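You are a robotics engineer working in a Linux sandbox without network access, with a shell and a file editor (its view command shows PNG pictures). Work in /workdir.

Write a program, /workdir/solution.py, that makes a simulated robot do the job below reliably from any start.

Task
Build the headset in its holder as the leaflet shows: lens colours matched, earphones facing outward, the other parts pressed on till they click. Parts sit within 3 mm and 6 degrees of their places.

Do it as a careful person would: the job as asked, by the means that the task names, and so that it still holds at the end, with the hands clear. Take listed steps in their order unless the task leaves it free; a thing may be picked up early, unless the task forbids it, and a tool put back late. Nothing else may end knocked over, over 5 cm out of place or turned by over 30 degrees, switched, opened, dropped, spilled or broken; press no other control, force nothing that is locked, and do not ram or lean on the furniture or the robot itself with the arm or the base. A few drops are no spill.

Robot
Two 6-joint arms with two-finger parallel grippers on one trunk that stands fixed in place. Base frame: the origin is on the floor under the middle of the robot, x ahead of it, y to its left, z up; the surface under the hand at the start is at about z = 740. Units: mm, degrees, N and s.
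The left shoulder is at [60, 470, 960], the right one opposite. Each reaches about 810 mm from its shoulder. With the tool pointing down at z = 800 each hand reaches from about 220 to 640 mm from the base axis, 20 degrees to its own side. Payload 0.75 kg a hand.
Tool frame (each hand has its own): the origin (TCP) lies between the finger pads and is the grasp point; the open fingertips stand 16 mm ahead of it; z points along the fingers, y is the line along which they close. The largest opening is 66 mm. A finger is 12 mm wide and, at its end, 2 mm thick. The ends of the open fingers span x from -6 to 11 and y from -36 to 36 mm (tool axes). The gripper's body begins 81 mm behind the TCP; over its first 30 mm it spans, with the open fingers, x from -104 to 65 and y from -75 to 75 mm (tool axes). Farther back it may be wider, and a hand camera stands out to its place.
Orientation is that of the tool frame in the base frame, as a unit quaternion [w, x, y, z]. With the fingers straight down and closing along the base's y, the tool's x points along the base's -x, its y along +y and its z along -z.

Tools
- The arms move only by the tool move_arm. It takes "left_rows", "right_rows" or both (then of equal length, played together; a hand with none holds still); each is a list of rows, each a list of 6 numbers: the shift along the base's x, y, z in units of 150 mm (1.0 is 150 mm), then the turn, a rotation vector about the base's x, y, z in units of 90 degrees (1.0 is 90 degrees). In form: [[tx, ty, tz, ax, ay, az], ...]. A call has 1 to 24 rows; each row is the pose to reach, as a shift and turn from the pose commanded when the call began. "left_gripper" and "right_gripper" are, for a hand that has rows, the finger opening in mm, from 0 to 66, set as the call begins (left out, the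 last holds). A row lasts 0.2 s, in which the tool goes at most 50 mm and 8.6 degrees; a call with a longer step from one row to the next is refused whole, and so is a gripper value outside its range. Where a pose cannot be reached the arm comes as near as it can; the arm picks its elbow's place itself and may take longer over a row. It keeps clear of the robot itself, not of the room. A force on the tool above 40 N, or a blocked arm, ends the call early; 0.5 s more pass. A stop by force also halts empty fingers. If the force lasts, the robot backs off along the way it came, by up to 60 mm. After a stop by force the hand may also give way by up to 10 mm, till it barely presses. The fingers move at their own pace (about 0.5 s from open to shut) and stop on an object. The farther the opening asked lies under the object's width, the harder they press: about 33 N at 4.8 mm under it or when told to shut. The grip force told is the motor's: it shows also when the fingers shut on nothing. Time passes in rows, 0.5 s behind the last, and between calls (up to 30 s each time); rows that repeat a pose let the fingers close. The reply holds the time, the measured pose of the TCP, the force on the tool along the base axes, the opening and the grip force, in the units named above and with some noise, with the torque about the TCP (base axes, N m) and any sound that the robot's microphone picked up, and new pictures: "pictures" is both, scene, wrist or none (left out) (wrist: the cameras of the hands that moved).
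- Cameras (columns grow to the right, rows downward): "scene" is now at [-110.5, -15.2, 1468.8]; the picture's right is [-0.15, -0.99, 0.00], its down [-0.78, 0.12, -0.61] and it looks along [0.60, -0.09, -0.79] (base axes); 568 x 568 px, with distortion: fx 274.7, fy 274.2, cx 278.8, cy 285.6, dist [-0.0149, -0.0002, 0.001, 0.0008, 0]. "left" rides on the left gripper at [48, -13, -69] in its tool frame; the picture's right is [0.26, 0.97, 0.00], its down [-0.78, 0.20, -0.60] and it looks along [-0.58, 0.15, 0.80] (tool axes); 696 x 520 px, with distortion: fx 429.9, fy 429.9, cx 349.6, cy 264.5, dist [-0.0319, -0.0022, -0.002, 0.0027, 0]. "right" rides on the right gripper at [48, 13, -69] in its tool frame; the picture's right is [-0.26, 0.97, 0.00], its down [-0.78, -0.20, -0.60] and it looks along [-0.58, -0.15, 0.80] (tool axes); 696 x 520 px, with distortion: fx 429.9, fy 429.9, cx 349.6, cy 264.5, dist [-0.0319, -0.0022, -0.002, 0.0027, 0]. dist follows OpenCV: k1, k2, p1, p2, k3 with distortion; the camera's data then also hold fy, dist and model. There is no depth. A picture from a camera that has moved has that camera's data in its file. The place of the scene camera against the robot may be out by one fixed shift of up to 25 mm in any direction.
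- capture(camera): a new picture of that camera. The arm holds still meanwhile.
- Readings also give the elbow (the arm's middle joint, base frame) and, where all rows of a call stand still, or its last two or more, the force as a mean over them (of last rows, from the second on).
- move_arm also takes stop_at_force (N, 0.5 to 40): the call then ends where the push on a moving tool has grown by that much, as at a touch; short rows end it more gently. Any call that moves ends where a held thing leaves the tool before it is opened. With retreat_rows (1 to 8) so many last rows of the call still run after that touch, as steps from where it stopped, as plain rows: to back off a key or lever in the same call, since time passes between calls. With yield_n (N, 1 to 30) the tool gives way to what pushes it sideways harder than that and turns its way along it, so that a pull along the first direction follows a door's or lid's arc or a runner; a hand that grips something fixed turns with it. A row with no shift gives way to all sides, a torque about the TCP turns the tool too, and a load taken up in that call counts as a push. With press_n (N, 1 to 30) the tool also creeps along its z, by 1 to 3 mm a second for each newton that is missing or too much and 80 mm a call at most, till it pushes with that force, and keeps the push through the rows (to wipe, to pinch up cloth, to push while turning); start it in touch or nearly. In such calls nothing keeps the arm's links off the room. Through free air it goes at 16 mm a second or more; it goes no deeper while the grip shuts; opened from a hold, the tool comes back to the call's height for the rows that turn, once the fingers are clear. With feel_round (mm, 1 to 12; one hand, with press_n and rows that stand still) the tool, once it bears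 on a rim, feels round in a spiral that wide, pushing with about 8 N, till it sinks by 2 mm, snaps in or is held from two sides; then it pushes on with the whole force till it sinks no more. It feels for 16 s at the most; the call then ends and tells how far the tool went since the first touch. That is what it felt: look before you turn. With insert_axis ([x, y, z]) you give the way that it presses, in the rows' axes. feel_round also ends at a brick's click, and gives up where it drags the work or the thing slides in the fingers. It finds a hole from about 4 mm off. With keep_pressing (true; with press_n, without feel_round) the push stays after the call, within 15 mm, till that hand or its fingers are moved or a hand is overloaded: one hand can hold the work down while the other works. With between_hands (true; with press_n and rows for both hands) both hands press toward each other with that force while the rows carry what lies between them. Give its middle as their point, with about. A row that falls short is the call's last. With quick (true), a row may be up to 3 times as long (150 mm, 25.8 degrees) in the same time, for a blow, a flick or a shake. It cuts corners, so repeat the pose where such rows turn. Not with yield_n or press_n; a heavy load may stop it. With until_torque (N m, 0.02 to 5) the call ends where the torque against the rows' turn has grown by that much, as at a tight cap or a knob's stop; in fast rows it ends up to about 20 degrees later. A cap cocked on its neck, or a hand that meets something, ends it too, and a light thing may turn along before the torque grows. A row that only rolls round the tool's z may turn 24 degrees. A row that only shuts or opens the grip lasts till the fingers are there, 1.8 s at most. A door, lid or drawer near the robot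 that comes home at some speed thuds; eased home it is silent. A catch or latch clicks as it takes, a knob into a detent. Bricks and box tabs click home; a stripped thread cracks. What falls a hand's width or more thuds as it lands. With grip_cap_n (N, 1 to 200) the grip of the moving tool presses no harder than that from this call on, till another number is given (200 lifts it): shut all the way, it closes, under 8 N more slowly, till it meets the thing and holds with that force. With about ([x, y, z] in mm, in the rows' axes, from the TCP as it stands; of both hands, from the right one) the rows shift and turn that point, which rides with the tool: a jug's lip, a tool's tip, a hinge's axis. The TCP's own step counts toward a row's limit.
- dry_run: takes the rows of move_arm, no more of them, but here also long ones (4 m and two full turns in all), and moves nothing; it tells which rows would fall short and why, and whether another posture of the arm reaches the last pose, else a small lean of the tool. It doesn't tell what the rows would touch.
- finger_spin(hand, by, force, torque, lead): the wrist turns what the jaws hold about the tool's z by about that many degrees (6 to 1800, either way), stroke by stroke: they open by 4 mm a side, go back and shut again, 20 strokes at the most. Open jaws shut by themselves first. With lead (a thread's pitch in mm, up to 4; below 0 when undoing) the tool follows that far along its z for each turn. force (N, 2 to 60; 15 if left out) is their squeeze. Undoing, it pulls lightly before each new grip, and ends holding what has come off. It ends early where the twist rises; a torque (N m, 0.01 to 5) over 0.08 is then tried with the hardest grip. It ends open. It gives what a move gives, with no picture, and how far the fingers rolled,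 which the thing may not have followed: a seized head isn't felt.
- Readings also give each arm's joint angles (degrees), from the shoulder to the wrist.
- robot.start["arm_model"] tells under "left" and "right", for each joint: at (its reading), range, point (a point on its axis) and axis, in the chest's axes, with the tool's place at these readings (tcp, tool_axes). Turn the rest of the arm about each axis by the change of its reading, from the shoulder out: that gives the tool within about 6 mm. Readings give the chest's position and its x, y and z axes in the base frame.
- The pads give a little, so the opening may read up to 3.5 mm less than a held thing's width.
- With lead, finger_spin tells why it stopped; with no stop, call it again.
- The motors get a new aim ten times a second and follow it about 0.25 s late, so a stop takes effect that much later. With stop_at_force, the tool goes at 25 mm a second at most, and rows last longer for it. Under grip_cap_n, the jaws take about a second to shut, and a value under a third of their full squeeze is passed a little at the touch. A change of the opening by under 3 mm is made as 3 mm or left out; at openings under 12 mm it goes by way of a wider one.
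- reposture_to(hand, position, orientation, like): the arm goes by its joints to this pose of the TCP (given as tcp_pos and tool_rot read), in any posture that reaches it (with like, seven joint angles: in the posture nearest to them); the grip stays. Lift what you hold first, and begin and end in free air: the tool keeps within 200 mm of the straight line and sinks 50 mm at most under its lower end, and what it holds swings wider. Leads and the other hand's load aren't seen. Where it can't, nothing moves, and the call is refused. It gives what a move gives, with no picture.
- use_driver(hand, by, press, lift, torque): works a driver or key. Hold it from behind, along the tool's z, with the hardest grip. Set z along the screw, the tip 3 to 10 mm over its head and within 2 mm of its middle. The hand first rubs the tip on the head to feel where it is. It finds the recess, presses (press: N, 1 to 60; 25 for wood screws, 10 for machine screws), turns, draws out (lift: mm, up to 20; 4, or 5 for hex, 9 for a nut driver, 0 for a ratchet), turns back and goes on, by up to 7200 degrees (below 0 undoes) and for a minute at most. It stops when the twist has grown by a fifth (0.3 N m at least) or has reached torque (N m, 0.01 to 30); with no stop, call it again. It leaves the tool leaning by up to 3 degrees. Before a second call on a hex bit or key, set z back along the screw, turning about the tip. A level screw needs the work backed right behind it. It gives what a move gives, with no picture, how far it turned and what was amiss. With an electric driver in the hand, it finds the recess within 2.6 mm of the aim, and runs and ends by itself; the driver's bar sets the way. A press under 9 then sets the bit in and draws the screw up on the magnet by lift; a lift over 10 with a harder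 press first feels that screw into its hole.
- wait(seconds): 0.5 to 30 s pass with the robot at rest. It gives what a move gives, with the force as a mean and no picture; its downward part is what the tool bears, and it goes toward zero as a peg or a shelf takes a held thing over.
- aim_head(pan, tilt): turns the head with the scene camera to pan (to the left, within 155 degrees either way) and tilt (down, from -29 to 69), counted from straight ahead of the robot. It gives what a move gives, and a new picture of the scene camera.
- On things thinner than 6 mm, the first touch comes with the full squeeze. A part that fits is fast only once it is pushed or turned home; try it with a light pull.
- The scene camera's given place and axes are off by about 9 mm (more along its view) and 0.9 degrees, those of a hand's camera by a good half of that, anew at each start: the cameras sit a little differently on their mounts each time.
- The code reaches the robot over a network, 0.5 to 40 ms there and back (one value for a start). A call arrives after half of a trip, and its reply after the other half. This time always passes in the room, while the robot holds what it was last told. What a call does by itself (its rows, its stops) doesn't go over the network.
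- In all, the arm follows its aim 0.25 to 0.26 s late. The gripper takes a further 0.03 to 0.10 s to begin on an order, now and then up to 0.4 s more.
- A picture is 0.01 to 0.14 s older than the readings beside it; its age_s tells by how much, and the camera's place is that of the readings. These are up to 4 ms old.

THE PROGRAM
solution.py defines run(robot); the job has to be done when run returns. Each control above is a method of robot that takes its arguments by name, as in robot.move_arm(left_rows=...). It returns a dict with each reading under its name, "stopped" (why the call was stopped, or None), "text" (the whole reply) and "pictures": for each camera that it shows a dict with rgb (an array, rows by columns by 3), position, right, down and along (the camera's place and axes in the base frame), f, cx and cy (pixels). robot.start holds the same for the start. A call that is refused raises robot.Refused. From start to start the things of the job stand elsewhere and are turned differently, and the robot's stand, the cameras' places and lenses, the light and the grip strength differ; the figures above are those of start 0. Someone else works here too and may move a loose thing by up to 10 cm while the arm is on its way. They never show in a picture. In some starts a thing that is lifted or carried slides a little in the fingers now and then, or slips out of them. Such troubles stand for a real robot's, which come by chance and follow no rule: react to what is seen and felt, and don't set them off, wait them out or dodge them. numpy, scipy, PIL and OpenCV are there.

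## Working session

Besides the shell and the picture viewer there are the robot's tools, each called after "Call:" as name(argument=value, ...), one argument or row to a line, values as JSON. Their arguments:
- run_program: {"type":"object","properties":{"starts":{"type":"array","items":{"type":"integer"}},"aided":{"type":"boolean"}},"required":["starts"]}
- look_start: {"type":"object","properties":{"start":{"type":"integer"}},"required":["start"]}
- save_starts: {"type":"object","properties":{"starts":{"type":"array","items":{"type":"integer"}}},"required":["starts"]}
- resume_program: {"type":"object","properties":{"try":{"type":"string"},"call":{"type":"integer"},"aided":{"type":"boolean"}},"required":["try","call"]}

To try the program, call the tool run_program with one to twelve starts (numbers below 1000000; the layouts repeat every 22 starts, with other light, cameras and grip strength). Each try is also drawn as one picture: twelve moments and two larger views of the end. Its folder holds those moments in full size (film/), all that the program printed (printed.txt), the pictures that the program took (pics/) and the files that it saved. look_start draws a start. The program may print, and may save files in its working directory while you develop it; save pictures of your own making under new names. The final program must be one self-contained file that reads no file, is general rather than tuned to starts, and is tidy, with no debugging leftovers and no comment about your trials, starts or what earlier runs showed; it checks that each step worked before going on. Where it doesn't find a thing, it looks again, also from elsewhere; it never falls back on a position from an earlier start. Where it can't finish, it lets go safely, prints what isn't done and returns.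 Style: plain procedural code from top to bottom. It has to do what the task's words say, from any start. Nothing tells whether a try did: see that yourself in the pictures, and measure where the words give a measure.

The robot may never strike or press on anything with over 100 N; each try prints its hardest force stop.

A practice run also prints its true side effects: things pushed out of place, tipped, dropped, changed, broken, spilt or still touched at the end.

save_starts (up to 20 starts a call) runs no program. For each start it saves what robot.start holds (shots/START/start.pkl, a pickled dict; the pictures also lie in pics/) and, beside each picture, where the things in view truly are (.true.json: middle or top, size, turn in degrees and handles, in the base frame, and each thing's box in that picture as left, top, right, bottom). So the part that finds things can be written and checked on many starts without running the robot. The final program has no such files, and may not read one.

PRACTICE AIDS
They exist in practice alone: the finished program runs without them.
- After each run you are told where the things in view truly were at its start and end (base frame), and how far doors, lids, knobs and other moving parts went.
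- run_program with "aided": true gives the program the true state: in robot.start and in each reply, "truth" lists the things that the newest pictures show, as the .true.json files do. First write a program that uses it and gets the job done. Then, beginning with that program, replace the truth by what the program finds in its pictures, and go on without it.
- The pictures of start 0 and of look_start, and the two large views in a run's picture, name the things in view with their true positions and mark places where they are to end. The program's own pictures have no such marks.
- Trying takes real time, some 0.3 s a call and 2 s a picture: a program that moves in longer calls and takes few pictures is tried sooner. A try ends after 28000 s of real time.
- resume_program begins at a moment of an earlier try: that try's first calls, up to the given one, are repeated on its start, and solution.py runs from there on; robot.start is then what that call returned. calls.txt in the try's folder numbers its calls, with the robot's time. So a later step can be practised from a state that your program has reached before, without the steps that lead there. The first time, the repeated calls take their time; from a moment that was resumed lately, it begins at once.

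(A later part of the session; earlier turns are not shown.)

```bash
cd /workdir; cat runs/030*/notes.txt | grep -v ' obs ' | cut -c1-260
```

```text
[0 776] resumed 029_start146 487 build strap dial 0.26
[0 776] MARK build strap dial
[0 776] PLAN strap dial 4.89 left 1242 body [  0.   0. 238.] 
[0 776] TAKE strap dial left 1242 lean 44
[11 796]  grip 0.69 32.5 [562. 210. 783.]  
[11 796] INSERT strap dial left lean 43 [ 41.  40.  53.  20.  44. 153.]
[13 800]  grip 0.72 32.5 [-3.3  0.3 27.2  0.3  0.9 -0. ]  
[13 800]  catch [ 0.7 -0.7]
[18 806]   bear l 5 [-1. -0.  5.] [-2.3  2.3  7.3 -7.8 -7.7 -0.1]  
[19 808]   bear l 5 [-2.  3.  5.] [ 0.4 -0.1  3.2 -7.3 -7.2  0.2]  
[20 810]   bear l 7 [-6.  6.  0.] [-0.3  0.4  1.8  0.7  0.1  0.4]  
[21 810]  grip 0.54 32.5 [-0.5  0.1  1.6 -0.1  0.   0.3]  
[22 813]   bear l 7 [ 3. -2.  4.] [-0.2  0.3  1.5  0.  -0.4  0. ]  
[23 815]   bear l 12 [ 10. -10.  10.] [-0.5  0.4  1.2  0.  -0.2  0. ]  
[24 817]   bear l 18 [ 9. -9. 14.] [-1.2  0.5  0.8  0.2 -0.1 -0.1]  
[25 819]   bear l 24 [ 8. -8. 20.] [-0.3  0.7  0.4  0.6 -0.5 -0.1]  
[26 821]   ! move_arm snap 
[26 821]   bear l 29 [ 5. -7. 21.] [-1.3  0.9 -0.4  0.4 -0.   0.2]  
[27 823]   bear l 6 [-4.  2.  2.] [-2.1  1.   0.2  0.4  0.   0.2]  
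[28 823]  grip 0.6 32.5 [-0.5  0.2  0.5 -1.1 -0.4  0.2]  
[30 825]  let go [ 4.   2.7  0.2 -1.3 -0.9  0.8]  
[40 842] OVER noseguard:1.4/2.5 bluelensb:3.3/5.2 orangelen:6.3/4.9 bluelensr:4.0/7.6 orangelen:0.6/0.7 facecushi:0.2/0.4 leftstrap:0.6/0.3 rightstra:1.5/1.6 leftearph:0.5/1.3 rightearp:0.8/1.5 headband:0.4/0.3 strapdial:0.6/0.5
[40 842] SET RIGHT blue lens ring
[45 852] POKE blue lens ring
[52 867]   bear l 5 [-4.  3.  8.] [541.  18. 817.]  
[53 869]   bear l 10 [-1.  0. 10.] [541.  18. 817.]  
[54 871]   bear l 15 [-2.  1. 18.] [541.  18. 817.]  
[55 873]   bear l 20 [ 2. -3. 21.] [541.  18. 817.]  
[56 875]   bear l 25 [-1. -0. 24.] [541.  18. 817.]  
[57 877]   bear l 30 [-2.  1. 30.] [541.  18. 817.]  
[58 879]   bear l 34 [-1. -2. 35.] [541.  18. 817.]  
[59 881]   bear l 6 [-0. -4.  8.] [541.  18. 817.]  
[61 887]   ! move_arm pop 
[64 891] TROUBLE the blue lens ring sits askew
[68 896] SET RIGHT blue lens ring
[72 902] POKE blue lens ring
[77 911]   bear l 5 [-4.  5.  8.] [544.  18. 816.]  
[78 913]   bear l 10 [-1.  1. 12.] [544.  18. 816.]  
[79 915]   bear l 15 [-1.  1. 14.] [544.  18. 816.]  
[80 916]   bear l 20 [ 0. -0. 18.] [544.  18. 816.]  
[81 918]   bear l 25 [ 2. -0. 22.] [544.  18. 816.]  
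[82 920]   bear l 30 [ 5. -8. 26.] [544.  18. 816.]  
[83 922]   bear l 34 [ 4. -7. 30.] [544.  18. 816.]  
[84 924]   bear l 38 [ 6. -8. 31.] [544.  18. 816.]  
[85 926]   bear l 42 [ 6. -7. 35.] [544.  18. 816.]  
[86 928]   bear l 6 [ 3. -4.  7.] [544.  18. 816.]  
[110 978]  right? noseguard:0.4/1.2 bluelensb:3.0/5.8 orangelen:5.5/6.3 bluelensr:3.3/7.5 orangelen:0.4/0.5 facecushi:0.3/0.1 leftstrap:1.2/0.5 rightstra:0.4/0.2 leftearph:0.5/1.1 rightearp:0.6/1.4 headband:0.4/0.2 strapdial:0.7/0.4
[110 978] SET RIGHT orange lens barrel
[133 1031]  right? noseguard:0.4/1.2 bluelensb:3.0/5.8 orangelen:5.4/6.3 bluelensr:3.3/7.6 orangelen:0.4/0.5 facecushi:0.3/0.1 leftstrap:1.2/0.5 rightstra:0.4/0.3 leftearph:0.5/1.1 rightearp:0.5/1.4 headband:0.3/0.3 strapdial:0.7/0.4
[133 1031] SET RIGHT blue lens barrel
[136 1039]   ! move_arm snap stopped in row 7 (left hand): the force on the tool passed its limit at 40 N (the readings are from after the stop); the commanded pose is now the measured one
[136 1039] TROUBLE the left arm stopped: stopped in row 7 (left hand): the force on the tool passed its limit at 40 N (the readings are from after the stop); the commanded pose is now the measured one
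[140 1042] SET RIGHT blue lens barrel
[163 1092]  right? noseguard:0.4/1.2 bluelensb:3.0/5.8 orangelen:5.4/6.3 bluelensr:3.3/7.6 orangelen:0.4/0.5 facecushi:0.3/0.1 leftstrap:1.2/0.5 rightstra:0.4/0.3 leftearph:0.5/1.1 rightearp:0.5/1.4 headband:0.3/0.3 strapdial:0.7/0.4
[165 1103] END {'clicks': 10, 'pops': 1}
```

```bash
cd /workdir; cat t_calls.py; OMP_NUM_THREADS=1 python3 t_calls.py 030_start146 58 66; OMP_NUM_THREADS=1 python3 t_calls.py 030_start146 85 112 | cut -c1-220; ls runs/030*/pics | head -80
```

```text
import pickle,sys,numpy as np
np.set_printoptions(precision=1,suppress=True,linewidth=200)
L=pickle.load(open(f'runs/{sys.argv[1]}/log.pkl','rb')); a,b=int(sys.argv[2]),int(sys.argv[3])
for e in L:
    if e[0]=='call' and a<=e[1]<=b:
        r=e[4]
        if e[2]!='move_arm': print(e[1],e[2],e[3]); continue
        h='left' if 'left_rows' in e[3] else 'right'
        print(e[1],h,len(e[3][h+'_rows']),'tcp',np.array(r[h+'_tcp_pos']),'aimprev',None if e[5][h] is None else e[5][h][:3,3],'q',np.array(r[h+'_joint angles']),'F',np.array(r[h+'_ft_force']),r['stopped'] or '')
        if 'short' in r['text'] or len(sys.argv)>4: print('    ',r['text'][:600].replace('\n',' | '))
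58 left 7 tcp [541.9   1.9 822.6] aimprev [533.4  25.2 765.7] q [ 52.5  53.    0.   72.1 -91.5  29.4 -66.5] F [-0.8 -1.9 34.6] 
59 left 7 tcp [541.5   2.5 823.9] aimprev [531.5  29.5 756.7] q [ 52.3  52.5   0.   73.2 -94.1  28.6 -64.2] F [-0.4 -3.9  8.3] 
60 left 4 tcp [544.1  11.6 847.4] aimprev [548.1  11.1 820.2] q [ 51.4  48.6   0.   75.6 -91.9  27.7 -67.7] F [ 4.  -7.4 -5.1] 
61 left 19 tcp [484.3  41.6 994.1] aimprev [550.4   8.6 876.2] q [  54.    29.2    0.    71.1  -36.3   50.6 -122.8] F [-5.   6.6 -1.4] 
62 capture {'camera': 'left'}
63 left 12 tcp [460.7 -24.1 875.6] aimprev [ 487.7   39.4 1005.3] q [  66.    52.1    0.    65.   -75.6   58.3 -142. ] F [-3.2  5.7  2.8] 
64 capture {'camera': 'left'}
65 left 1 tcp [460.9 -24.1 875.4] aimprev [464.8 -26.1 886.6] q [  65.9   52.1    0.    64.9  -75.6   58.3 -142. ] F [-2.2  3.7  2.2] 
66 left 1 tcp [461.  -24.  875.4] aimprev [464.8 -26.1 886.6] q [  65.9   52.1    0.    64.9  -75.6   58.3 -142. ] F [-2.8  3.8  1.5] 
85 left 7 tcp [546.8   4.5 822.4] aimprev [531.2  34.8 747.8] q [ 51.8  53.    0.   72.2 -92.5  28.3 -65.8] F [ 6.  -6.6 35.3] 
86 left 7 tcp [550.1   9.9 823.8] aimprev [528.8  39.4 739. ] q [ 50.9  52.2   0.   73.8 -96.4  27.  -62.1] F [ 3.1 -4.4  6.8] 
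87 left 4 tcp [554.1  22.9 845.9] aimprev [552.2  17.  819.6] q [ 49.6  48.2   0.   76.5 -93.2  25.7 -66.6] F [ 3.4 -4.7 -6.5] 
88 left 7 tcp [484.   27.1 990.5] aimprev [558.   19.6 875.3] q [  55.4   31.9    0.    67.7  -38.4   52.  -128. ] F [-0.8  0.2 -4.2] 
89 capture {'camera': 'left'}
90 left 11 tcp [461.2 -19.9 879.9] aimprev [ 483.8   26.9 1018.5] q [  65.8   51.     0.    66.4  -76.    58.1 -141.3] F [ 1.5 -2.   2.9] 
91 capture {'camera': 'left'}
92 left 12 tcp [479.5  40.8 892.4] aimprev [465.5 -24.6 885.3] q [ 57.9  37.1   0.   84.  -69.8  42.9 -62.5] F [ 3.6 -6.  -3. ] 
93 capture {'camera': 'left'}
94 left 2 tcp [481.4  43.1 893.4] aimprev [483.8  40.5 916. ] q [ 57.7  37.    0.   84.  -69.8  43.  -62.6] F [ 2.1 -4.9 -2.9] 
95 capture {'camera': 'left'}
96 left 10 tcp [471.9 -18.4 884.6] aimprev [487.3  40.6 919.4] q [  65.1   54.6    0.    56.9  -69.7   64.  -128.5] F [-5.   9.6  1.5] 
97 capture {'camera': 'left'}
98 left 24 tcp [ 475.8  406.4 1097.8] aimprev [472.8 -24.4 898.9] q [ 20.2   2.1   0.   84.7 -25.3  80.7 -45.9] F [ 6.3 -2.5  2. ] 
99 left 11 tcp [ 354.   494.7 1093. ] aimprev [ 473.7  409.  1109.9] q [ -5.  -15.2   0.  100.1   0.2  90.1   0. ] F [5.7 0.4 2.5] 
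100 right 15 tcp [468.9 -17.  991.1] aimprev [ 352.9 -497.9 1098.8] q [44.7 27.8  0.  71.9 14.4 43.2 90. ] F [-6.1 -9.3  2.9] 
101 capture {'camera': 'right'}
102 right 24 tcp [442.  -36.5 908.3] aimprev [465.4  -7.7 998.3] q [ 60.7  30.9   0.   91.5 -70.7  40.1  -4.1] F [ 0.3 -0.4  2.1] 
103 right 6 tcp [471.1 -20.3 884.8] aimprev [440.1 -36.6 916.5] q [ 58.8  37.6   0.   87.4 -82.5  36.9 -17.8] F [-3.6 -6.4  2. ] 
104 capture {'camera': 'right'}
105 right 12 tcp [469.6  48.  901.7] aimprev [473.1 -18.7 897.6] q [  65.5   53.3    0.    55.9  -69.3   57.4 -118.7] F [ -5.2 -10.8   1.2] 
106 capture {'camera': 'right'}
107 right 4 tcp [456.2  49.5 886.2] aimprev [467.2  50.  917.5] q [  65.9   49.6    0.    68.7  -81.9   49.2 -124.6] F [ 4.2  8.6 -4. ] 
108 capture {'camera': 'right'}
109 right 12 tcp [475.3 -13.  889.6] aimprev [453.8  50.6 913.7] q [ 58.3  37.7   0.   86.3 -82.9  35.  -40. ] F [ 3.3  7.  -2.5] 
110 capture {'camera': 'right'}
111 right 5 tcp [462.4 -63.4 972. ] aimprev [477.9 -15.  915.5] q [ 58.   26.5   0.   83.5 -54.8  50.5 -85.6] F [ 0.8  0.8 -4.2] 
112 capture {'camera': 'right'}
537_right.json
537_right.png
541_left.json
541_left.png
543_left.json
543_left.png
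548_left.json
548_left.png
550_left.json
550_left.png
552_left.json
552_left.png
559_left.json
559_left.png
566_left.json
566_left.png
569_left.json
569_left.png
571_left.json
571_left.png
573_left.json
573_left.png
576_right.json
576_right.png
578_right.json
578_right.png
581_left.json
581_left.png
584_left.json
584_left.png
587_left.json
587_left.png
601_left.json
601_left.png
603_left.json
603_left.png
610_left.json
610_left.png
612_left.json
612_left.png
614_left.json
614_left.png
629_left.json
629_left.png
631_left.json
631_left.png
633_left.json
633_left.png
635_left.json
635_left.png
638_left.json
638_left.png
642_right.json
642_right.png
645_right.json
645_right.png
647_right.json
647_right.png
649_right.json
649_right.png
651_right.json
651_right.png
653_right.json
653_right.png
655_right.json
655_right.png
657_right.json
657_right.png
659_right.json
659_right.png
662_right.json
662_right.png
667_left.json
667_left.png
669_left.json
669_left.png
671_left.json
671_left.png
673_left.json
673_left.png
```

```bash
cd /workdir; cat src/6plan.py
```

```text
# ---------------------------------------------------------------- room to move

ROOMY = 12.0
ROBOT_PLATE = shape((DARK, box(-200, 185, -620, 620, 600, 840)))
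NEXT_WORKPLACE = shape((DARK, box(30, 320, -1200, -470, 0, 70)), (DARK, box(290, 450, -1200, -540, 0, 275)))
LOWEST = np.array([-100, -60, 29, -165, 14, -168])
HIGHEST = np.array([100, 68, 165, 165, 121, 168])
EASE, AT_LIMIT = np.array([10, 8, 42, 40, 18, 15]), np.array([1, 1, 2.5, 1, 1.5, 1])


def other(hand):
    return HANDS[1 - HANDS.index(hand)]


def held_by(hand):
    return next((name for name in PARTS if BELIEF["parent"].get(name) == hand), None)


def shut_hand():
    """Points on the shut hand: x, y, z, the room that each needs, and to which side it moves as the fingers open."""
    points = []
    for back in (0, 3, 7, 12, 18, 25, 33, 43, 54, 65, 78):
        low, high = max(-0.5 - 0.353 * back, -23), 9.5 + 0.205 * back + 7 * (back > 50)
        for y in {0.095 * back + 0.9, min(0.9 + 0.425 * back, 18.3 + 0.095 * back)}:
            points += [(x, side * y, 15.4 - back, 0.05 * back, side) for x in np.linspace(low, high, 3 + back // 18) for side in (1, -1)]
    points += [(x, y, z, 12, 0) for x in (-16, 3, 22) for y in np.linspace(-69, 69, 9) for z in (-86, -105)]
    points += [(x, y, z, 17, 0) for x, z in ((54, -76), (45, -100), (-40, -112), (-65, -118), (-93, -107), (-95, -122)) for y in (-13, 13)]
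    return np.array(points + [(0, 0, z, 42, 0) for z in (-135, -165, -200)])


SHUT_HAND = shut_hand()


def hand_points(width):
    return SHUT_HAND[:, :4] + np.multiply.outer(np.minimum(width, 66) / 2, np.outer(SHUT_HAND[:, 4], [0, 1, 0, 0]))


def skin(model, radius):
    """Points along a model's edges, with the room that they need."""
    points = np.vstack([np.linspace(a, b, 2 + int(norm(b - a) / 10)) for a, b, _, _ in model["edges"]])
    points = points[np.unique((points / 6).round(), axis=0, return_index=True)[1]]
    return np.c_[points, np.full(len(points), radius)]


def placed(T, points):
    """Points with radii, brought to many poses."""
    moved = points[..., :3] @ np.swapaxes(T[..., :3, :3], -1, -2) + T[..., None, :3, 3]
    return np.concatenate([moved, np.broadcast_to(points[..., 3:], moved.shape[:-1] + (1,))], -1)


def arm_points(hand, T, points):
    """The given points of the hand at many tool poses, and points along the forearm."""
    q = np.radians(angles_for(hand, pose(-SHOULDER[hand]) @ T) * MIRROR[hand] + [0, ELBOW_BEND, 0, 0, 0, 0])
    swing, upper = q[..., 0], q[..., 1]
    elbow = SHOULDER[hand] + UPPER_ARM * np.stack([np.cos(swing) * np.sin(upper), np.sin(swing) * np.sin(upper), np.cos(upper)], -1)
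    forearm = np.linspace(T[..., :3, 3] - HAND_LENGTH * T[..., :3, 2], elbow, 7, axis=-2)
    return np.concatenate([placed(T, points), np.concatenate([forearm, np.full(forearm.shape[:-1] + (1,), 42)], -1)], -2)


def clearance(points, solids, floor=TABLE):
    """The least gap that each set of points leaves to the table and to some models; no more than ROOMY."""
    flat = points.reshape(-1, 4)
    gap = np.minimum(flat[:, 2] - floor - flat[:, 3], ROOMY)
    low, high = (flat[:, :3] - flat[:, 3:] - ROOMY).T.copy(), (flat[:, :3] + flat[:, 3:] + ROOMY).T.copy()
    for model, T in solids:
        corners = apply(T, model["points"])
        near = np.flatnonzero(low[2] < corners[:, 2].max())
        for axis in (0, 1):
            near = near[(low[axis, near] < corners[:, axis].max()) & (high[axis, near] > corners[:, axis].min())]
        local = np.c_[apply(inv(T), flat[near, :3]), np.ones(len(near))]
        for solid in model["solids"] if len(near) else ():
            distance = (solid["planes"] @ local.T).max(0)
            if solid["hole"] is not None:
                distance = np.maximum(distance, -(solid["hole"] @ local.T).max(0))
            gap[near] = np.minimum(gap[near], distance - flat[near, 3])
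    return gap.reshape(points.shape[:-1]).min(-1)


def obstacles(*but):
    """The known things, but for some; the robot's own plate; and the other kit that stands on the table to the right."""
    fixed = [(ROBOT_PLATE, np.eye(4))] + ([(NEXT_WORKPLACE, where("body"))] if known() else [])
    return [(MODELS[name], where(name)) for name in known() if name not in but] + fixed


def strain(hand, T):
    """How awkward some tool poses are for an arm; infinite where it can't take them."""
    q = reading_for(hand, T)
    margin = np.minimum(q - LOWEST, HIGHEST - q)
    return np.where((margin > 0).all(-1), np.maximum(1 - margin / EASE, 0) ** 2 @ AT_LIMIT, np.inf)


def nearest_reading(hand, T):
    """Joint angles for a tool pose; beyond the arm's limits, the fingertips keep their place and the tool leans."""
    q, weights = reading_for(hand, T), np.array([1, 1, 1, 0.3, 0.3, 0.3])
    free = (LOWEST - 2 < q) & (q < HIGHEST)
    for _ in range(0 if free.all() else 8):
        q = np.clip(q, LOWEST - 2, HIGHEST)
        slopes = joint_slopes(hand, q, apply(links(hand, q)[6], PAD))[:, free] * weights[:, None]
        q[free] += np.clip(np.linalg.lstsq(slopes, between(tool_at(hand, q) @ pose(PAD), T @ pose(PAD)) * weights, rcond=0.01)[0], -8, 8)
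    return np.clip(q, LOWEST - 2, HIGHEST)


# ---------------------------------------------------------------- where to look from

SIGHT = pose(rot=turn("x", 9)[:3, :3])
VIEWS = np.array([turn("z", around) @ turn("y", 180 - slant) @ turn("z", roll)
                  for around in range(0, 360, 15) for slant in range(8, 90, 9) for roll in range(0, 360, 20)])


def viewpoint(hand, point, distance, slant, unlike=()):
    """A tool pose from which the hand's camera sees a point: about so far from straight down, and not along the directions in unlike."""
    ahead = VIEWS[:, :3, 2]
    T = pose(point) @ VIEWS @ pose(-distance * Z) @ inv(SIGHT) @ inv(BELIEF["pose"][hand + " camera"])
    cost = strain(hand, T) + ((np.degrees(np.arccos(-ahead[:, 2])) - slant) / 20) ** 2 + norm(reading_for(hand, T) - ARM[hand]["q"]) / 120
    cost += sum(3 * np.maximum(np.abs(ahead @ direction) - 0.3, 0) ** 2 / 0.49 for direction in unlike)
    order = np.argsort(cost)[:np.isfinite(cost).sum()]
    solids = obstacles(held_by(hand)) + arm_solids(other(hand))
    for chosen in np.split(order, range(150, len(order), 150))[:6] if len(order) else ():
        free = clearance(arm_points(hand, T[chosen], hand_points(66) + [0, 0, 0, 22]), solids) > 5
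        line = point - ahead[chosen, None] * np.linspace(30, distance, 20)[:, None]
        blocked = clearance(np.concatenate([line, np.full(line.shape[:2] + (1,), 0.0)], -1), solids) < 8
        if free.any():
            return T[chosen[free][np.argmin((cost[chosen] + 4 * blocked)[free])]]
    return None


# ---------------------------------------------------------------- how to take a part and where to bring it

OPEN_TO_TAKE, OPEN_TO_LEAVE, HOVER = 14.0, 8.0, 55.0


def backed_off(tools, distance):
    return tools @ pose(-distance * Z)


def ease(hand, name, poses, rise):
    """How awkward each grasp of a part is in some poses that differ only in place and heading, leaving other things aside."""
    part = PARTS[name]
    points = placed(poses[0] @ part["grasps"], hand_points(part["widths"]))
    able = (points[..., 2] - points[..., 3]).min(1) > TABLE - 1
    tools = poses[:, None] @ part["grasps"][able]
    cost = np.full((len(poses), len(able)), np.inf)
    lean = np.degrees(np.arccos(np.clip(-tools[..., 2, 2], -1, 1)))
    nearby = np.maximum(strain(hand, pose(rise * Z) @ tools), strain(hand, backed_off(tools, HOVER / 2)))
    cost[:, able] = np.maximum(strain(hand, tools), nearby / 2) + np.minimum((lean / 50) ** 2, 2)
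    return cost + part["costs"] / 2


def room(hand, name, T, solids, rise=HOVER, opening=OPEN_TO_TAKE):
    """The cost of each grasp of a part in one pose, with what little room some solids leave."""
    part = PARTS[name]
    cost = ease(hand, name, T[None], rise)[0]
    tight = np.zeros(len(cost))
    for back, wider in ((0, opening), (0, 0), (15, opening), (35, opening), (HOVER, opening)):
        able = np.flatnonzero(np.isfinite(cost + tight))
        points = arm_points(hand, backed_off(T @ part["grasps"][able], back), hand_points(part["widths"][able] + wider))
        gap = clearance(points, solids, TABLE - 3)
        if wider:
            gap = np.minimum(gap, clearance(points, [(MODELS[name], T)], 0) + 3)
        tight[able] = np.maximum(tight[able], np.where(gap > 1.5, (np.maximum(7 - gap, 0) / 3.5) ** 2, np.inf))
    return cost + tight


def obstacles_by_then(name, *but):
    """What will be in the way when it is a part's turn."""
    earlier = list(PARTS)[:list(PARTS).index(name)]
    return obstacles(name, *earlier, *but) + [(MODELS[built], where("body") @ PARTS[built]["goal"]) for built in earlier]


def on_table(places, margin):
    """Whether places lie amid where the parts lay at first, or no more than some margin outside."""
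    return (places[..., :2] @ BARE["planes"][:, :2].T + BARE["planes"][:, 2]).max(-1) < margin


def behind_body(places, margin):
    """Whether places lie behind the body, as seen from the robot, or within some margin of there."""
    local = apply(inv(where("body")), places)
    return (local[..., 0] > 65 - margin) & (np.abs(local[..., 1]) < 165 + margin)


def free_poses(name, rest, solids, yaws=range(0, 360, 15)):
    """Poses on the bare table, amid where the parts lay, in which a part may be set down; and how crowded it is there."""
    places = np.stack(np.meshgrid(np.arange(290, 640, 30), np.arange(-420, 400, 30), [TABLE]), -1).reshape(-1, 3)
    places = places[on_table(places, 0) & ~behind_body(places, 30) & (norm(places[:, None] - np.reshape(BLOCKED, (-1, 3))) > 70).all(1)]
    rest = pose(-middle(name, rest) * [1, 1, 0]) @ rest
    poses = np.array([pose(place) for place in places])[:, None] @ np.array([turn("z", yaw) @ rest for yaw in yaws])
    outline_points = placed(poses, MODELS[name]["points"][::1 + len(MODELS[name]["points"]) // 40] @ np.eye(3, 4))
    free = clearance(outline_points, solids, 0) > 11
    crowded = sum(clearance(np.c_[places + 8 * Z, np.full(len(places), radius)][:, None], solids, 0) < 0 for radius in (30, 50, 75))
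    return poses[free], np.broadcast_to(0.4 * crowded[:, None], free.shape)[free]


def next_move(name, early=False):
    """The first move of the easiest way to bring a part to its place, if need be with stops on the table (early: with one at least).
    Gives the way's cost, the hand, the grasp's index, and the frame and pose to leave the part in."""
    part, twins = PARTS[name], PARTS[name]["twins"]
    now, then = obstacles(name), obstacles_by_then(name)
    takes = np.array([room(hand, name, where(name), now) for hand in HANDS])
    for hand, index in (entry[1:] for entry in TRIED if entry[0] == name):
        takes[HANDS.index(hand)] += 1.5 * (np.abs(part["grasps"] - part["grasps"][index]).max((1, 2)) < 2)
    fits = 1.5 * np.array([room(hand, name, where("body") @ part["goal"], then, part["depth"] + 25, OPEN_TO_LEAVE) for hand in HANDS])
    poses, risks, costs = [part["goal"][None]], [[0]], [fits[None]]
    for rest, risk in part["rests"] if early or (takes + fits[:, twins].min(1)).min() > EASY else ():
        yaws = [0] if alike_all_round(name, rest) else range(0, 360, 15)
        some, crowded = free_poses(name, rest, now + then, yaws) if np.isfinite(risk) else ((), ())
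        if len(some):
            poses.append(some)
            risks.append(risk + crowded)
            costs.append(np.stack([ease(hand, name, some, HOVER) for hand in HANDS], 1))
    poses, risks, costs = np.concatenate(poses), np.concatenate(risks), np.concatenate(costs).astype(np.float32)
    checked = {0}
    while True:
        onward = np.r_[0, np.full(len(poses) - 1, np.inf)].astype(np.float32)
        for _ in range(3):
            holding = (costs + onward[:, None, None]).min(0)[:, twins].min(1)
            onward[1:] = risks[1:] + (costs[1:] + holding).min((1, 2))
        way, taking = [], takes
        while len(way) < 5 and (not way or way[-1][-1]):
            leaving = costs + np.r_[np.inf if early and not way else 0, onward[1:]].astype(np.float32)[:, None, None]
            total = taking[:, None] + leaving.min(0)[:, twins]
            h, k, index = np.unravel_index(total.argmin(), total.shape)
            way.append((total.min(), h, k, index, leaving[:, h, twins[k, index]].argmin()))
            taking = costs[way[-1][-1]]
        cost, h, k, index, stop = way[0]
        unchecked = {move[-1] for move in way} - checked
        if not unchecked or not np.isfinite(cost):
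            return cost, HANDS[h], index, None if stop else "body", poses[stop] @ turn("z", 360 * k / len(twins))
        for stop in unchecked:
            costs[stop] = [room(hand, name, poses[stop], now + then) for hand in HANDS]
            alike = norm(poses[:, :3, 3] - poses[stop, :3, 3]) < 10
            risks[alike] += 0.2 * (np.arange(len(poses)) != stop)[alike]
        checked |= unchecked


EASY = 6.0
BARE, TRIED, BLOCKED = {}, [], []
```

```bash
cd /workdir; cat mont.py; python3 - <<'E'
import cv2,numpy as np,glob
fs=sorted(glob.glob('runs/030_start146/pics/*.png'))
print([f.split('/')[-1] for f in fs])
sel=fs[5:25]
ims=[]
for f in sel:
    im=cv2.resize(cv2.imread(f),(348,260)); cv2.putText(im,f.split('/')[-1][:-4],(4,18),0,.6,(0,0,255),2); ims.append(im)
rows=[np.hstack(ims[i:i+5]) for i in range(0,20,5)]
cv2.imwrite('v/m.png',np.vstack(rows))
E
cat runs/030_start146/calls.txt | sed -n 540,600p | cut -c1-120 | head -30
```

```text
import sys,cv2,numpy as np
# mont.py out cols scale rot files...
out,cols,sc,rot=sys.argv[1],int(sys.argv[2]),float(sys.argv[3]),int(sys.argv[4])
ims=[]
for f in sys.argv[5:]:
    im=cv2.imread(f)
    if rot: im=im[::-1,::-1].copy()
    im=cv2.resize(im,None,fx=sc,fy=sc,interpolation=cv2.INTER_CUBIC if sc>1 else cv2.INTER_AREA)
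    cv2.putText(im,'/'.join(f.split('/')[-3::2])[-30:],(4,14),0,0.45,(0,255,255),1)
    ims.append(im)
H=max(i.shape[0] for i in ims);W=max(i.shape[1] for i in ims)
rows=(len(ims)+cols-1)//cols
M=np.zeros((rows*H,cols*W,3),np.uint8)
for k,i in enumerate(ims): M[k//cols*H:k//cols*H+i.shape[0],k%cols*W:k%cols*W+i.shape[1]]=i
cv2.imwrite(out,M)
['537_right.png', '541_left.png', '543_left.png', '548_left.png', '550_left.png', '552_left.png', '559_left.png', '566_left.png', '569_left.png', '571_left.png', '573_left.png', '576_right.png', '578_right.png', '581_left.png', '584_left.png', '587_left.png', '601_left.png', '603_left.png', '610_left.png', '612_left.png', '614_left.png', '629_left.png', '631_left.png', '633_left.png', '635_left.png', '638_left.png', '642_right.png', '645_right.png', '647_right.png', '649_right.png', '651_right.png', '653_right.png', '655_right.png', '657_right.png', '659_right.png', '662_right.png', '667_left.png', '669_left.png', '671_left.png', '673_left.png', '675_left.png', '677_left.png', '684_left.png', '686_left.png', '689_left.png', '691_left.png', '693_left.png', '697_right.png', '700_right.png', '702_right.png', '704_right.png', '706_right.png']
540 869.4 s move_arm
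541 871.4 s move_arm
542 873.3 s move_arm
543 875.3 s move_arm
544 877.3 s move_arm
545 879.2 s move_arm
546 881.2 s move_arm
547 882.5 s move_arm
548 887.4 s move_arm
549 887.5 s capture
550 891.2 s move_arm
551 891.3 s capture
552 893.1 s move_arm
553 893.9 s move_arm
554 895.2 s move_arm
555 896.0 s move_arm
556 898.4 s move_arm
557 898.4 s capture
558 902.0 s move_arm
559 902.1 s capture
560 906.2 s move_arm
561 906.2 s capture
562 907.8 s move_arm
563 908.7 s move_arm
564 910.7 s move_arm
565 912.6 s move_arm
566 914.6 s move_arm
567 916.5 s move_arm
568 918.5 s move_arm
569 920.5 s move_arm
```

View /workdir/v/m.png

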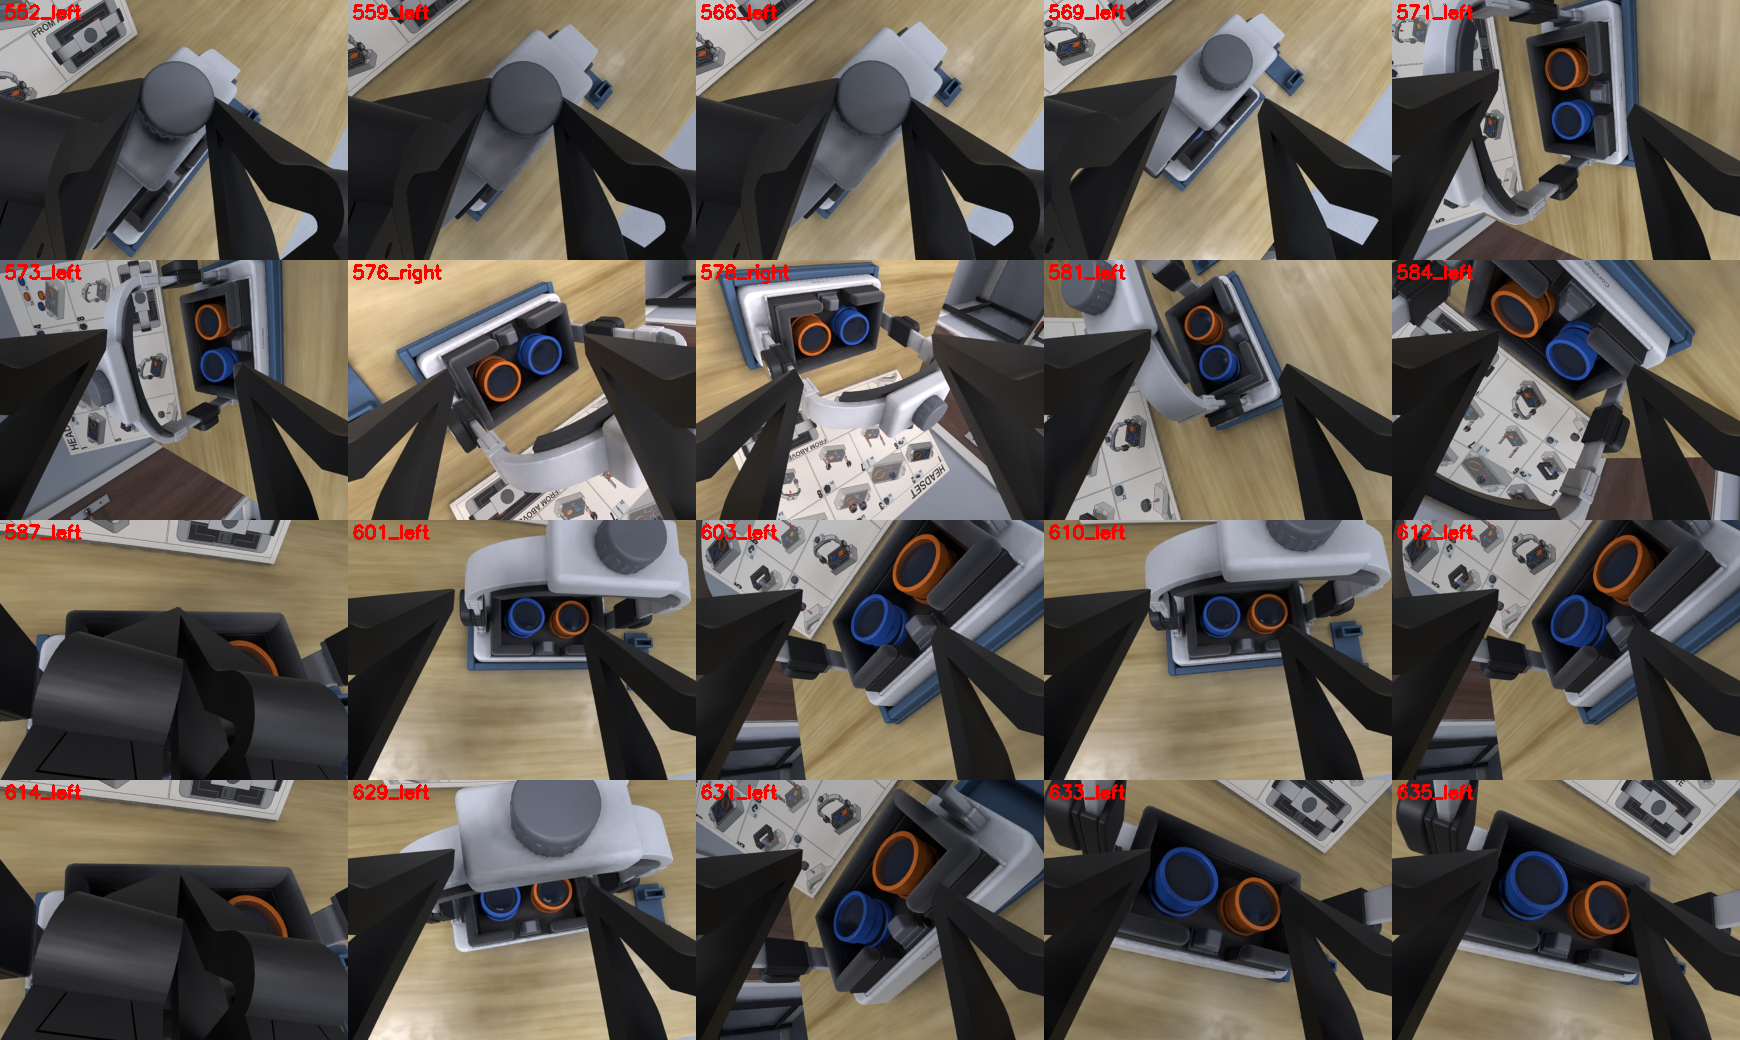

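```bash
cd /workdir; cat t_way.py | head -50; cat src/80survey.py src/91rake.py; grep -n "travel(" src/*.py; cat odd.py; cat build.py
```

```text
from dv import *
L,view=load_run('029_start151')
e=[e for e in L if e[0]=='observe' and e[1]<=363][-1]; restore(e[4]); print(e[1],e[2],ARM['left']['q'],ARM['right']['q'])
hand='left'; start=ARM[hand]['q']; points=hand_points(round(ARM[hand]['width']))
names=[n for n in known()]+['plate','next','fingers','palm','forearm']
solids=obstacles()+arm_solids('right')
back=[nearest_reading(hand,backed_off(tool_at(hand,start),d)) for d in (60,120)]
for lv in detours(hand,start)+[back[:1],back]:
    stations=[start,*lv,PARKED]
    T=np.array([tool_at(hand,q) for q in [start]+steps_along(hand,stations,14,5)])
    fe=np.minimum(norm(T[:,:3,3]-T[0,:3,3]),norm(T[:,:3,3]-T[-1,:3,3])); sw=arm_points(hand,T,points); sw[...,3]+=np.minimum(fe/4,20)[:,None]
    print(len(lv),{n:round(g,1) for n,s in zip(names,solids) if (g:=clearance(sw,[s],0).min())<3})
# ---------------------------------------------------------------- getting to know the place


def find_body(robot):
    """Finds the body, its holder, the strap arms in their stand and the leaflet in a picture from the head."""
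    camera = "scene camera"
    for pan, tilt in ((0, 45), (-15, 38), (15, 52)):
        view = prepare(take_in(robot.aim_head(pan=pan, tilt=tilt))["pictures"]["scene"])
        believe(camera, None, view["told"], [15, 15, 15, 1, 1, 1])
        survey_picture(view, camera)
        score, T = max(identify(view, camera, "body", [np.eye(4)]), key=first, default=(0, None))
        if score > 0.4:
            lay("body", camera, T)
            believe("holder", "body", np.eye(4), [0.7, 0.7, 0.3, 0.2, 0.2, 0.4])
            for name, x in SLOTS.items():
                believe(name, "holder", pose([x, -178, 4]), [0.3, 0.3, 0.2, 1, 1.5, 1.5])
            observe(view, camera, ["body", "holder"])
            find_leaflet(view, camera)
            return
    raise Trouble("the headset's body isn't to be seen")


def fingers_fit(robot, hand, enough):
    """Learns how a hand's camera sits from pictures of the fingers at three openings, if all of them fit well enough.
    One picture alone may fit a wrong pose, so each in turn is tried as the first."""
    views, tried = [], []
    for width in (20, 44, 66):
        grip(robot, hand, width)
        views.append((ARM[hand]["width"], snap(robot, hand)))
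    before = copy.deepcopy(BELIEF)
    for k in (1, 2, 0):
        fits = []
        for width, view in views[k:] + views[:k]:
            ARM[hand]["width"] = width
            fits.append(observe(view, hand + " camera", [hand]).get(hand, 0))
        tried.append((sum(fits), min(fits), copy.deepcopy(BELIEF)))
        BELIEF.update(copy.deepcopy(before))
    _, worst, belief = max(tried, key=first)
    if worst >= enough:
        BELIEF.update(belief)
    return worst >= enough


def calibrate(robot, hand):
    """Learns how a hand's camera sits from pictures of the fingers, and the arm's errors from pictures of the body."""
    side, used = 1 - 2 * HANDS.index(hand), []
    for x, y, enough in ((330, 150, 0.5), (380, 250, 0.5), (300, 60, 0)):
        if turn_to(robot, hand, [x, where("body")[1, 3] + side * y, TABLE], 330, 10) and fingers_fit(robot, hand, enough):
            break
    for distance, slant in ((330, 30), (230, 20), (230, 50)):
        if turn_to(robot, hand, where("body")[:3, 3] + 40 * Z, distance, slant, used):
            spot_parts(look(robot, hand)[0], hand + " camera", PARTS)
            used.append(where(hand + " camera")[:3, 2])


def sweep(robot, hand, names, slant, any_way_up=False):
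    """Looks over a hand's side of the table for the parts that are missing."""
    side = 1 - 2 * HANDS.index(hand)
    for x, y in ((340, 90), (340, 320), (600, 320), (620, 90)):
        if not set(names) <= set(known()) and turn_to(robot, hand, [x, where("body")[1, 3] - 60 + side * y, TABLE], 340, slant):
            spot_parts(look(robot, hand)[0], hand + " camera", names, any_way_up)


def survey(robot):
    for hand in HANDS:
        raised = ARM[hand]["q"] - [0, 12, 0, 0, 0, 0]
        play(robot, hand, steps_along(hand, [commanded(hand), raised, PARKED]))
    find_body(robot)
    for hand in HANDS:
        calibrate(robot, hand)
        sweep(robot, hand, PARTS, 25)
        park(robot, hand)
    for name in 2 * list(PARTS):
        with contextlib.suppress(Trouble):
            if name not in known() or MISSED[name] > 1:
                find_again(robot, name)
    BARE["planes"] = ConvexHull([where(name)[:2, 3] for name in known() if name != "leaflet"]).equations


def look_round(robot, name, place):
    """Looks at a place from several sides until a part has shown clearly from near by; tells whether it has."""
    for hand in sorted(HANDS, key=lambda hand: norm(place - SHOULDER[hand])):
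        used = []
        park(robot, other(hand))
        for count, slant in enumerate((15, 40, 25, 35, 15)):
            near = count > 0 and name in known()
            place = middle(name, where(name)) if name in known() else place
            if count > 2 and not near or not turn_to(robot, hand, place, 200 if near else 280, slant, used[-2:]):
                continue
            used.append(where(hand + " camera")[:3, 2])
            loose = name in loose_parts()
            if name in known():
                doubt(name, [3, 3, 0, 0, 0, 4 * (not alike_all_round(name, where(name)))] if loose else [1.5] * 3 + [2] * 3)
            view, fits = look(robot, hand)
            if near and fits.get(name, 0) > (0.5 if loose else FITS):
                return True
            if loose and fits.get(name, 1) < 0.5:
                forget(name)
            if name not in known():
                spot_parts(view, hand + " camera", [name], True)
    return False


def find_again(robot, name):
    """Looks for a part where it is believed to be, then round there, and then all over the table."""
    place = middle(name, where(name)) if name in known() else apply(where("body"), [120, 0, 10])
    if BELIEF["parent"].get(name) in HANDS:
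        place[2] = TABLE
        forget(name)
    if look_round(robot, name, place):
        return
    for slant, hand in itertools.product((15, 45, 30), HANDS):
        forget(name)
        park(robot, other(hand))
        sweep(robot, hand, [name], slant, True)
        if name in known():
            place = middle(name, where(name))
            if look_round(robot, name, place):
                return
            MISTAKEN[name].append(place)
    forget(name)
    raise Trouble(f"the {name} isn't to be seen")
# ---------------------------------------------------------------- parts that no hand can get at


def hardship(name, T, solids):
    return min(room(hand, name, T, solids).min() for hand in HANDS)


def best_stroke(name):
    """The easiest way to push a part over the table with a strap arm until a hand can take it.
    Gives its cost, the strap arm, the hand, the grasp's index, the strap arm's first pose and the push."""
    T, later, cleared, best = where(name), obstacles_by_then(name), obstacles_by_then(name, *loose_parts()), (np.inf,)
    straps = [strap for strap in known() if "strap arm" in strap and BELIEF["parent"][strap] == "holder"]
    takes = {(strap, hand): 2 * room(hand, strap, where(strap), obstacles(strap)) for strap in straps for hand in HANDS}
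    points, centre = placed(T, skin(MODELS[name], 0)), middle(name, T) * [1, 1, 0]
    for heading in (turn("z", angle) for angle in range(0, 360, 10)):
        way = heading[:3, 0]
        behind = centre + way * (((points[:, :3] - centre) @ way).min() - 11) + (TABLE + 4) * Z
        for length in range(25, 150, 12):
            if clearance((points + np.r_[length * way, 0])[None], obstacles(name), 0) < 1 or not on_table(centre + length * way, 90):
                break
            there = hardship(name, pose(length * way) @ T, cleared) + length / 60
            if there < min(best[0], 8):
                there = min(there + 4, hardship(name, pose(length * way) @ T, later) + length / 60)
            for (strap, hand), tilt, twin in itertools.product(takes, (0, -15, 15), (0, 180)) if there < min(best[0], 12) else ():
                start, push = pose(behind) @ heading @ turn("y", tilt) @ turn("z", twin), (length + 8) * way
                ends, solids = np.array([start, pose(push) @ start]), obstacles(strap)
                if clearance(placed(ends, skin(STRAP, 0)), obstacles(strap, name), 0).min() > 4:
                    cost = there + takes[strap, hand] + sum(room(hand, strap, end, solids, 30, 0) for end in ends) + abs(tilt) / 30
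                    best = min(best, (cost.min(), strap, hand, cost.argmin(), start, push), key=first)
    return best


def rake(robot, name):
    """Pushes a part to where a hand can take it, with a strap arm for a stick."""
    cost, *stroke = best_stroke(name)
    if not np.isfinite(cost):
        raise Trouble(f"no hand can get at the {name}")
    strap, hand, index, start, push = stroke
    take(robot, strap, hand, index)
    travel(robot, hand, nearest_reading(hand, tool_for(strap, None, start, 35)))
    check_grip(robot, strap, hand)
    settle(robot, hand, tool_for(strap, None, start, 8), 2, 2)
    settle(robot, hand, tool_for(strap, None, start), 1.5, 2)
    for share in np.linspace(0, 1, 2 + int(norm(push) / 30))[1:]:
        glide(robot, hand, tool_for(strap, None, pose(share * push) @ start), 5)
    believe(name, None, pose(push * (1 - 8 / norm(push))) @ where(name), [5, 5, 0.2, 0.3, 0.3, 10])
    glide(robot, hand, tool_for(strap, None, pose(push * (1 - 6 / norm(push))) @ start, 40), free=False)
    put_back(robot, strap, hand)
    find_again(robot, name)


def make_room(robot, name):
    """Makes a part easier to take: sets aside a loose part that is in the way, or else rakes it out."""
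    hard = hardship(name, where(name), obstacles(name))
    for near in sorted(loose_parts(), key=lambda near: norm(where(near)[:3, 3] - where(name)[:3, 3]))[1:5]:
        if hardship(name, where(name), obstacles(name, near)) < min(6, hard - 1) and set_aside(robot, near):
            return
    rake(robot, name)


def set_aside(robot, name):
    """Moves a part to a free place from which it is easily built in; tells whether it could."""
    cost, hand, index, _, T = next_move(name, True)
    if np.isfinite(cost):
        take(robot, name, hand, index)
        set_down(robot, name, hand, T)
    return np.isfinite(cost)
src/7move.py:85:def travel(robot, hand, goal, width=None):
src/7move.py:150:        travel(robot, hand, PARKED)
src/7move.py:181:        travel(robot, hand, nearest_reading(hand, T), 66)
src/81take.py:36:    travel(robot, hand, nearest_reading(hand, backed_off(where(name) @ grasp, HOVER)), min(width + OPEN_TO_TAKE, 66))
src/81take.py:70:    travel(robot, hand, nearest_reading(hand, tool_for(name, None, T, 35)))
src/90fit.py:135:        travel(robot, hand, nearest_reading(hand, pose(25 * Z) @ tool), 0)
src/90fit.py:163:    travel(robot, hand, nearest_reading(hand, tool_for(name, "body", T, depth + 25)))
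src/91rake.py:40:    travel(robot, hand, nearest_reading(hand, tool_for(strap, None, start, 35)))
# only what was out of the ordinary in some runs
import sys,re,glob
for f in sorted(glob.glob(f'runs/{sys.argv[1]}*/notes.txt')):
    out=[]; cur=''; catches=0
    for l in open(f):
        m=re.match(r'\[(\d+) (\d+)\] (.*)',l)
        if not m: out.append(l.rstrip()[:160]); continue
        n,t,s=m.groups(); s=s.strip()
        if s.startswith('INSERT'): cur=s[7:].split(' lean')[0]; catches=0
        elif s.startswith('catch'):
            catches+=1
            if catches>1: out.append(f'[{n} retry{catches} {cur}]')
        elif s.startswith('!'):
            if s.split(None,2)[2]!='snap': out.append(f'[{n} !{s.split(None,2)[2][:80]}]')
        elif s.startswith('PLAN') and 'early' in s: out.append(f'[{n} early {s[5:32]}]')
        elif s.startswith('STROKE'): out.append(f'[{n} rake {s[7:24]}]')
        elif s.startswith('POKE') and 'cushion' not in s: out.append(f'[{n} {s}]')
        elif re.match('TROUBLE|FIND|found|GET RID|END',s): out.append(f"[{n} {re.sub(r' <[^<]*y-9. t0 f748>|  +',' ',s)[:100]}]")
    print('==',f.split('/')[1],' '.join(out))
import glob,sys,os
src='\n\n'.join(open(f).read() for f in sorted(glob.glob('/workdir/src/[0-9]*.py')))
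if open('/workdir/lib.py').read()!=src:
    open(f'/workdir/lib{os.getpid()}.tmp','w').write(src); os.replace(f'/workdir/lib{os.getpid()}.tmp','/workdir/lib.py')
if __name__=='__main__' and len(sys.argv)>1:
    open('/workdir/solution.py','w').write(src+''.join('\n\n'+open(f).read() for f in sys.argv[1:] if f!='final'))
```

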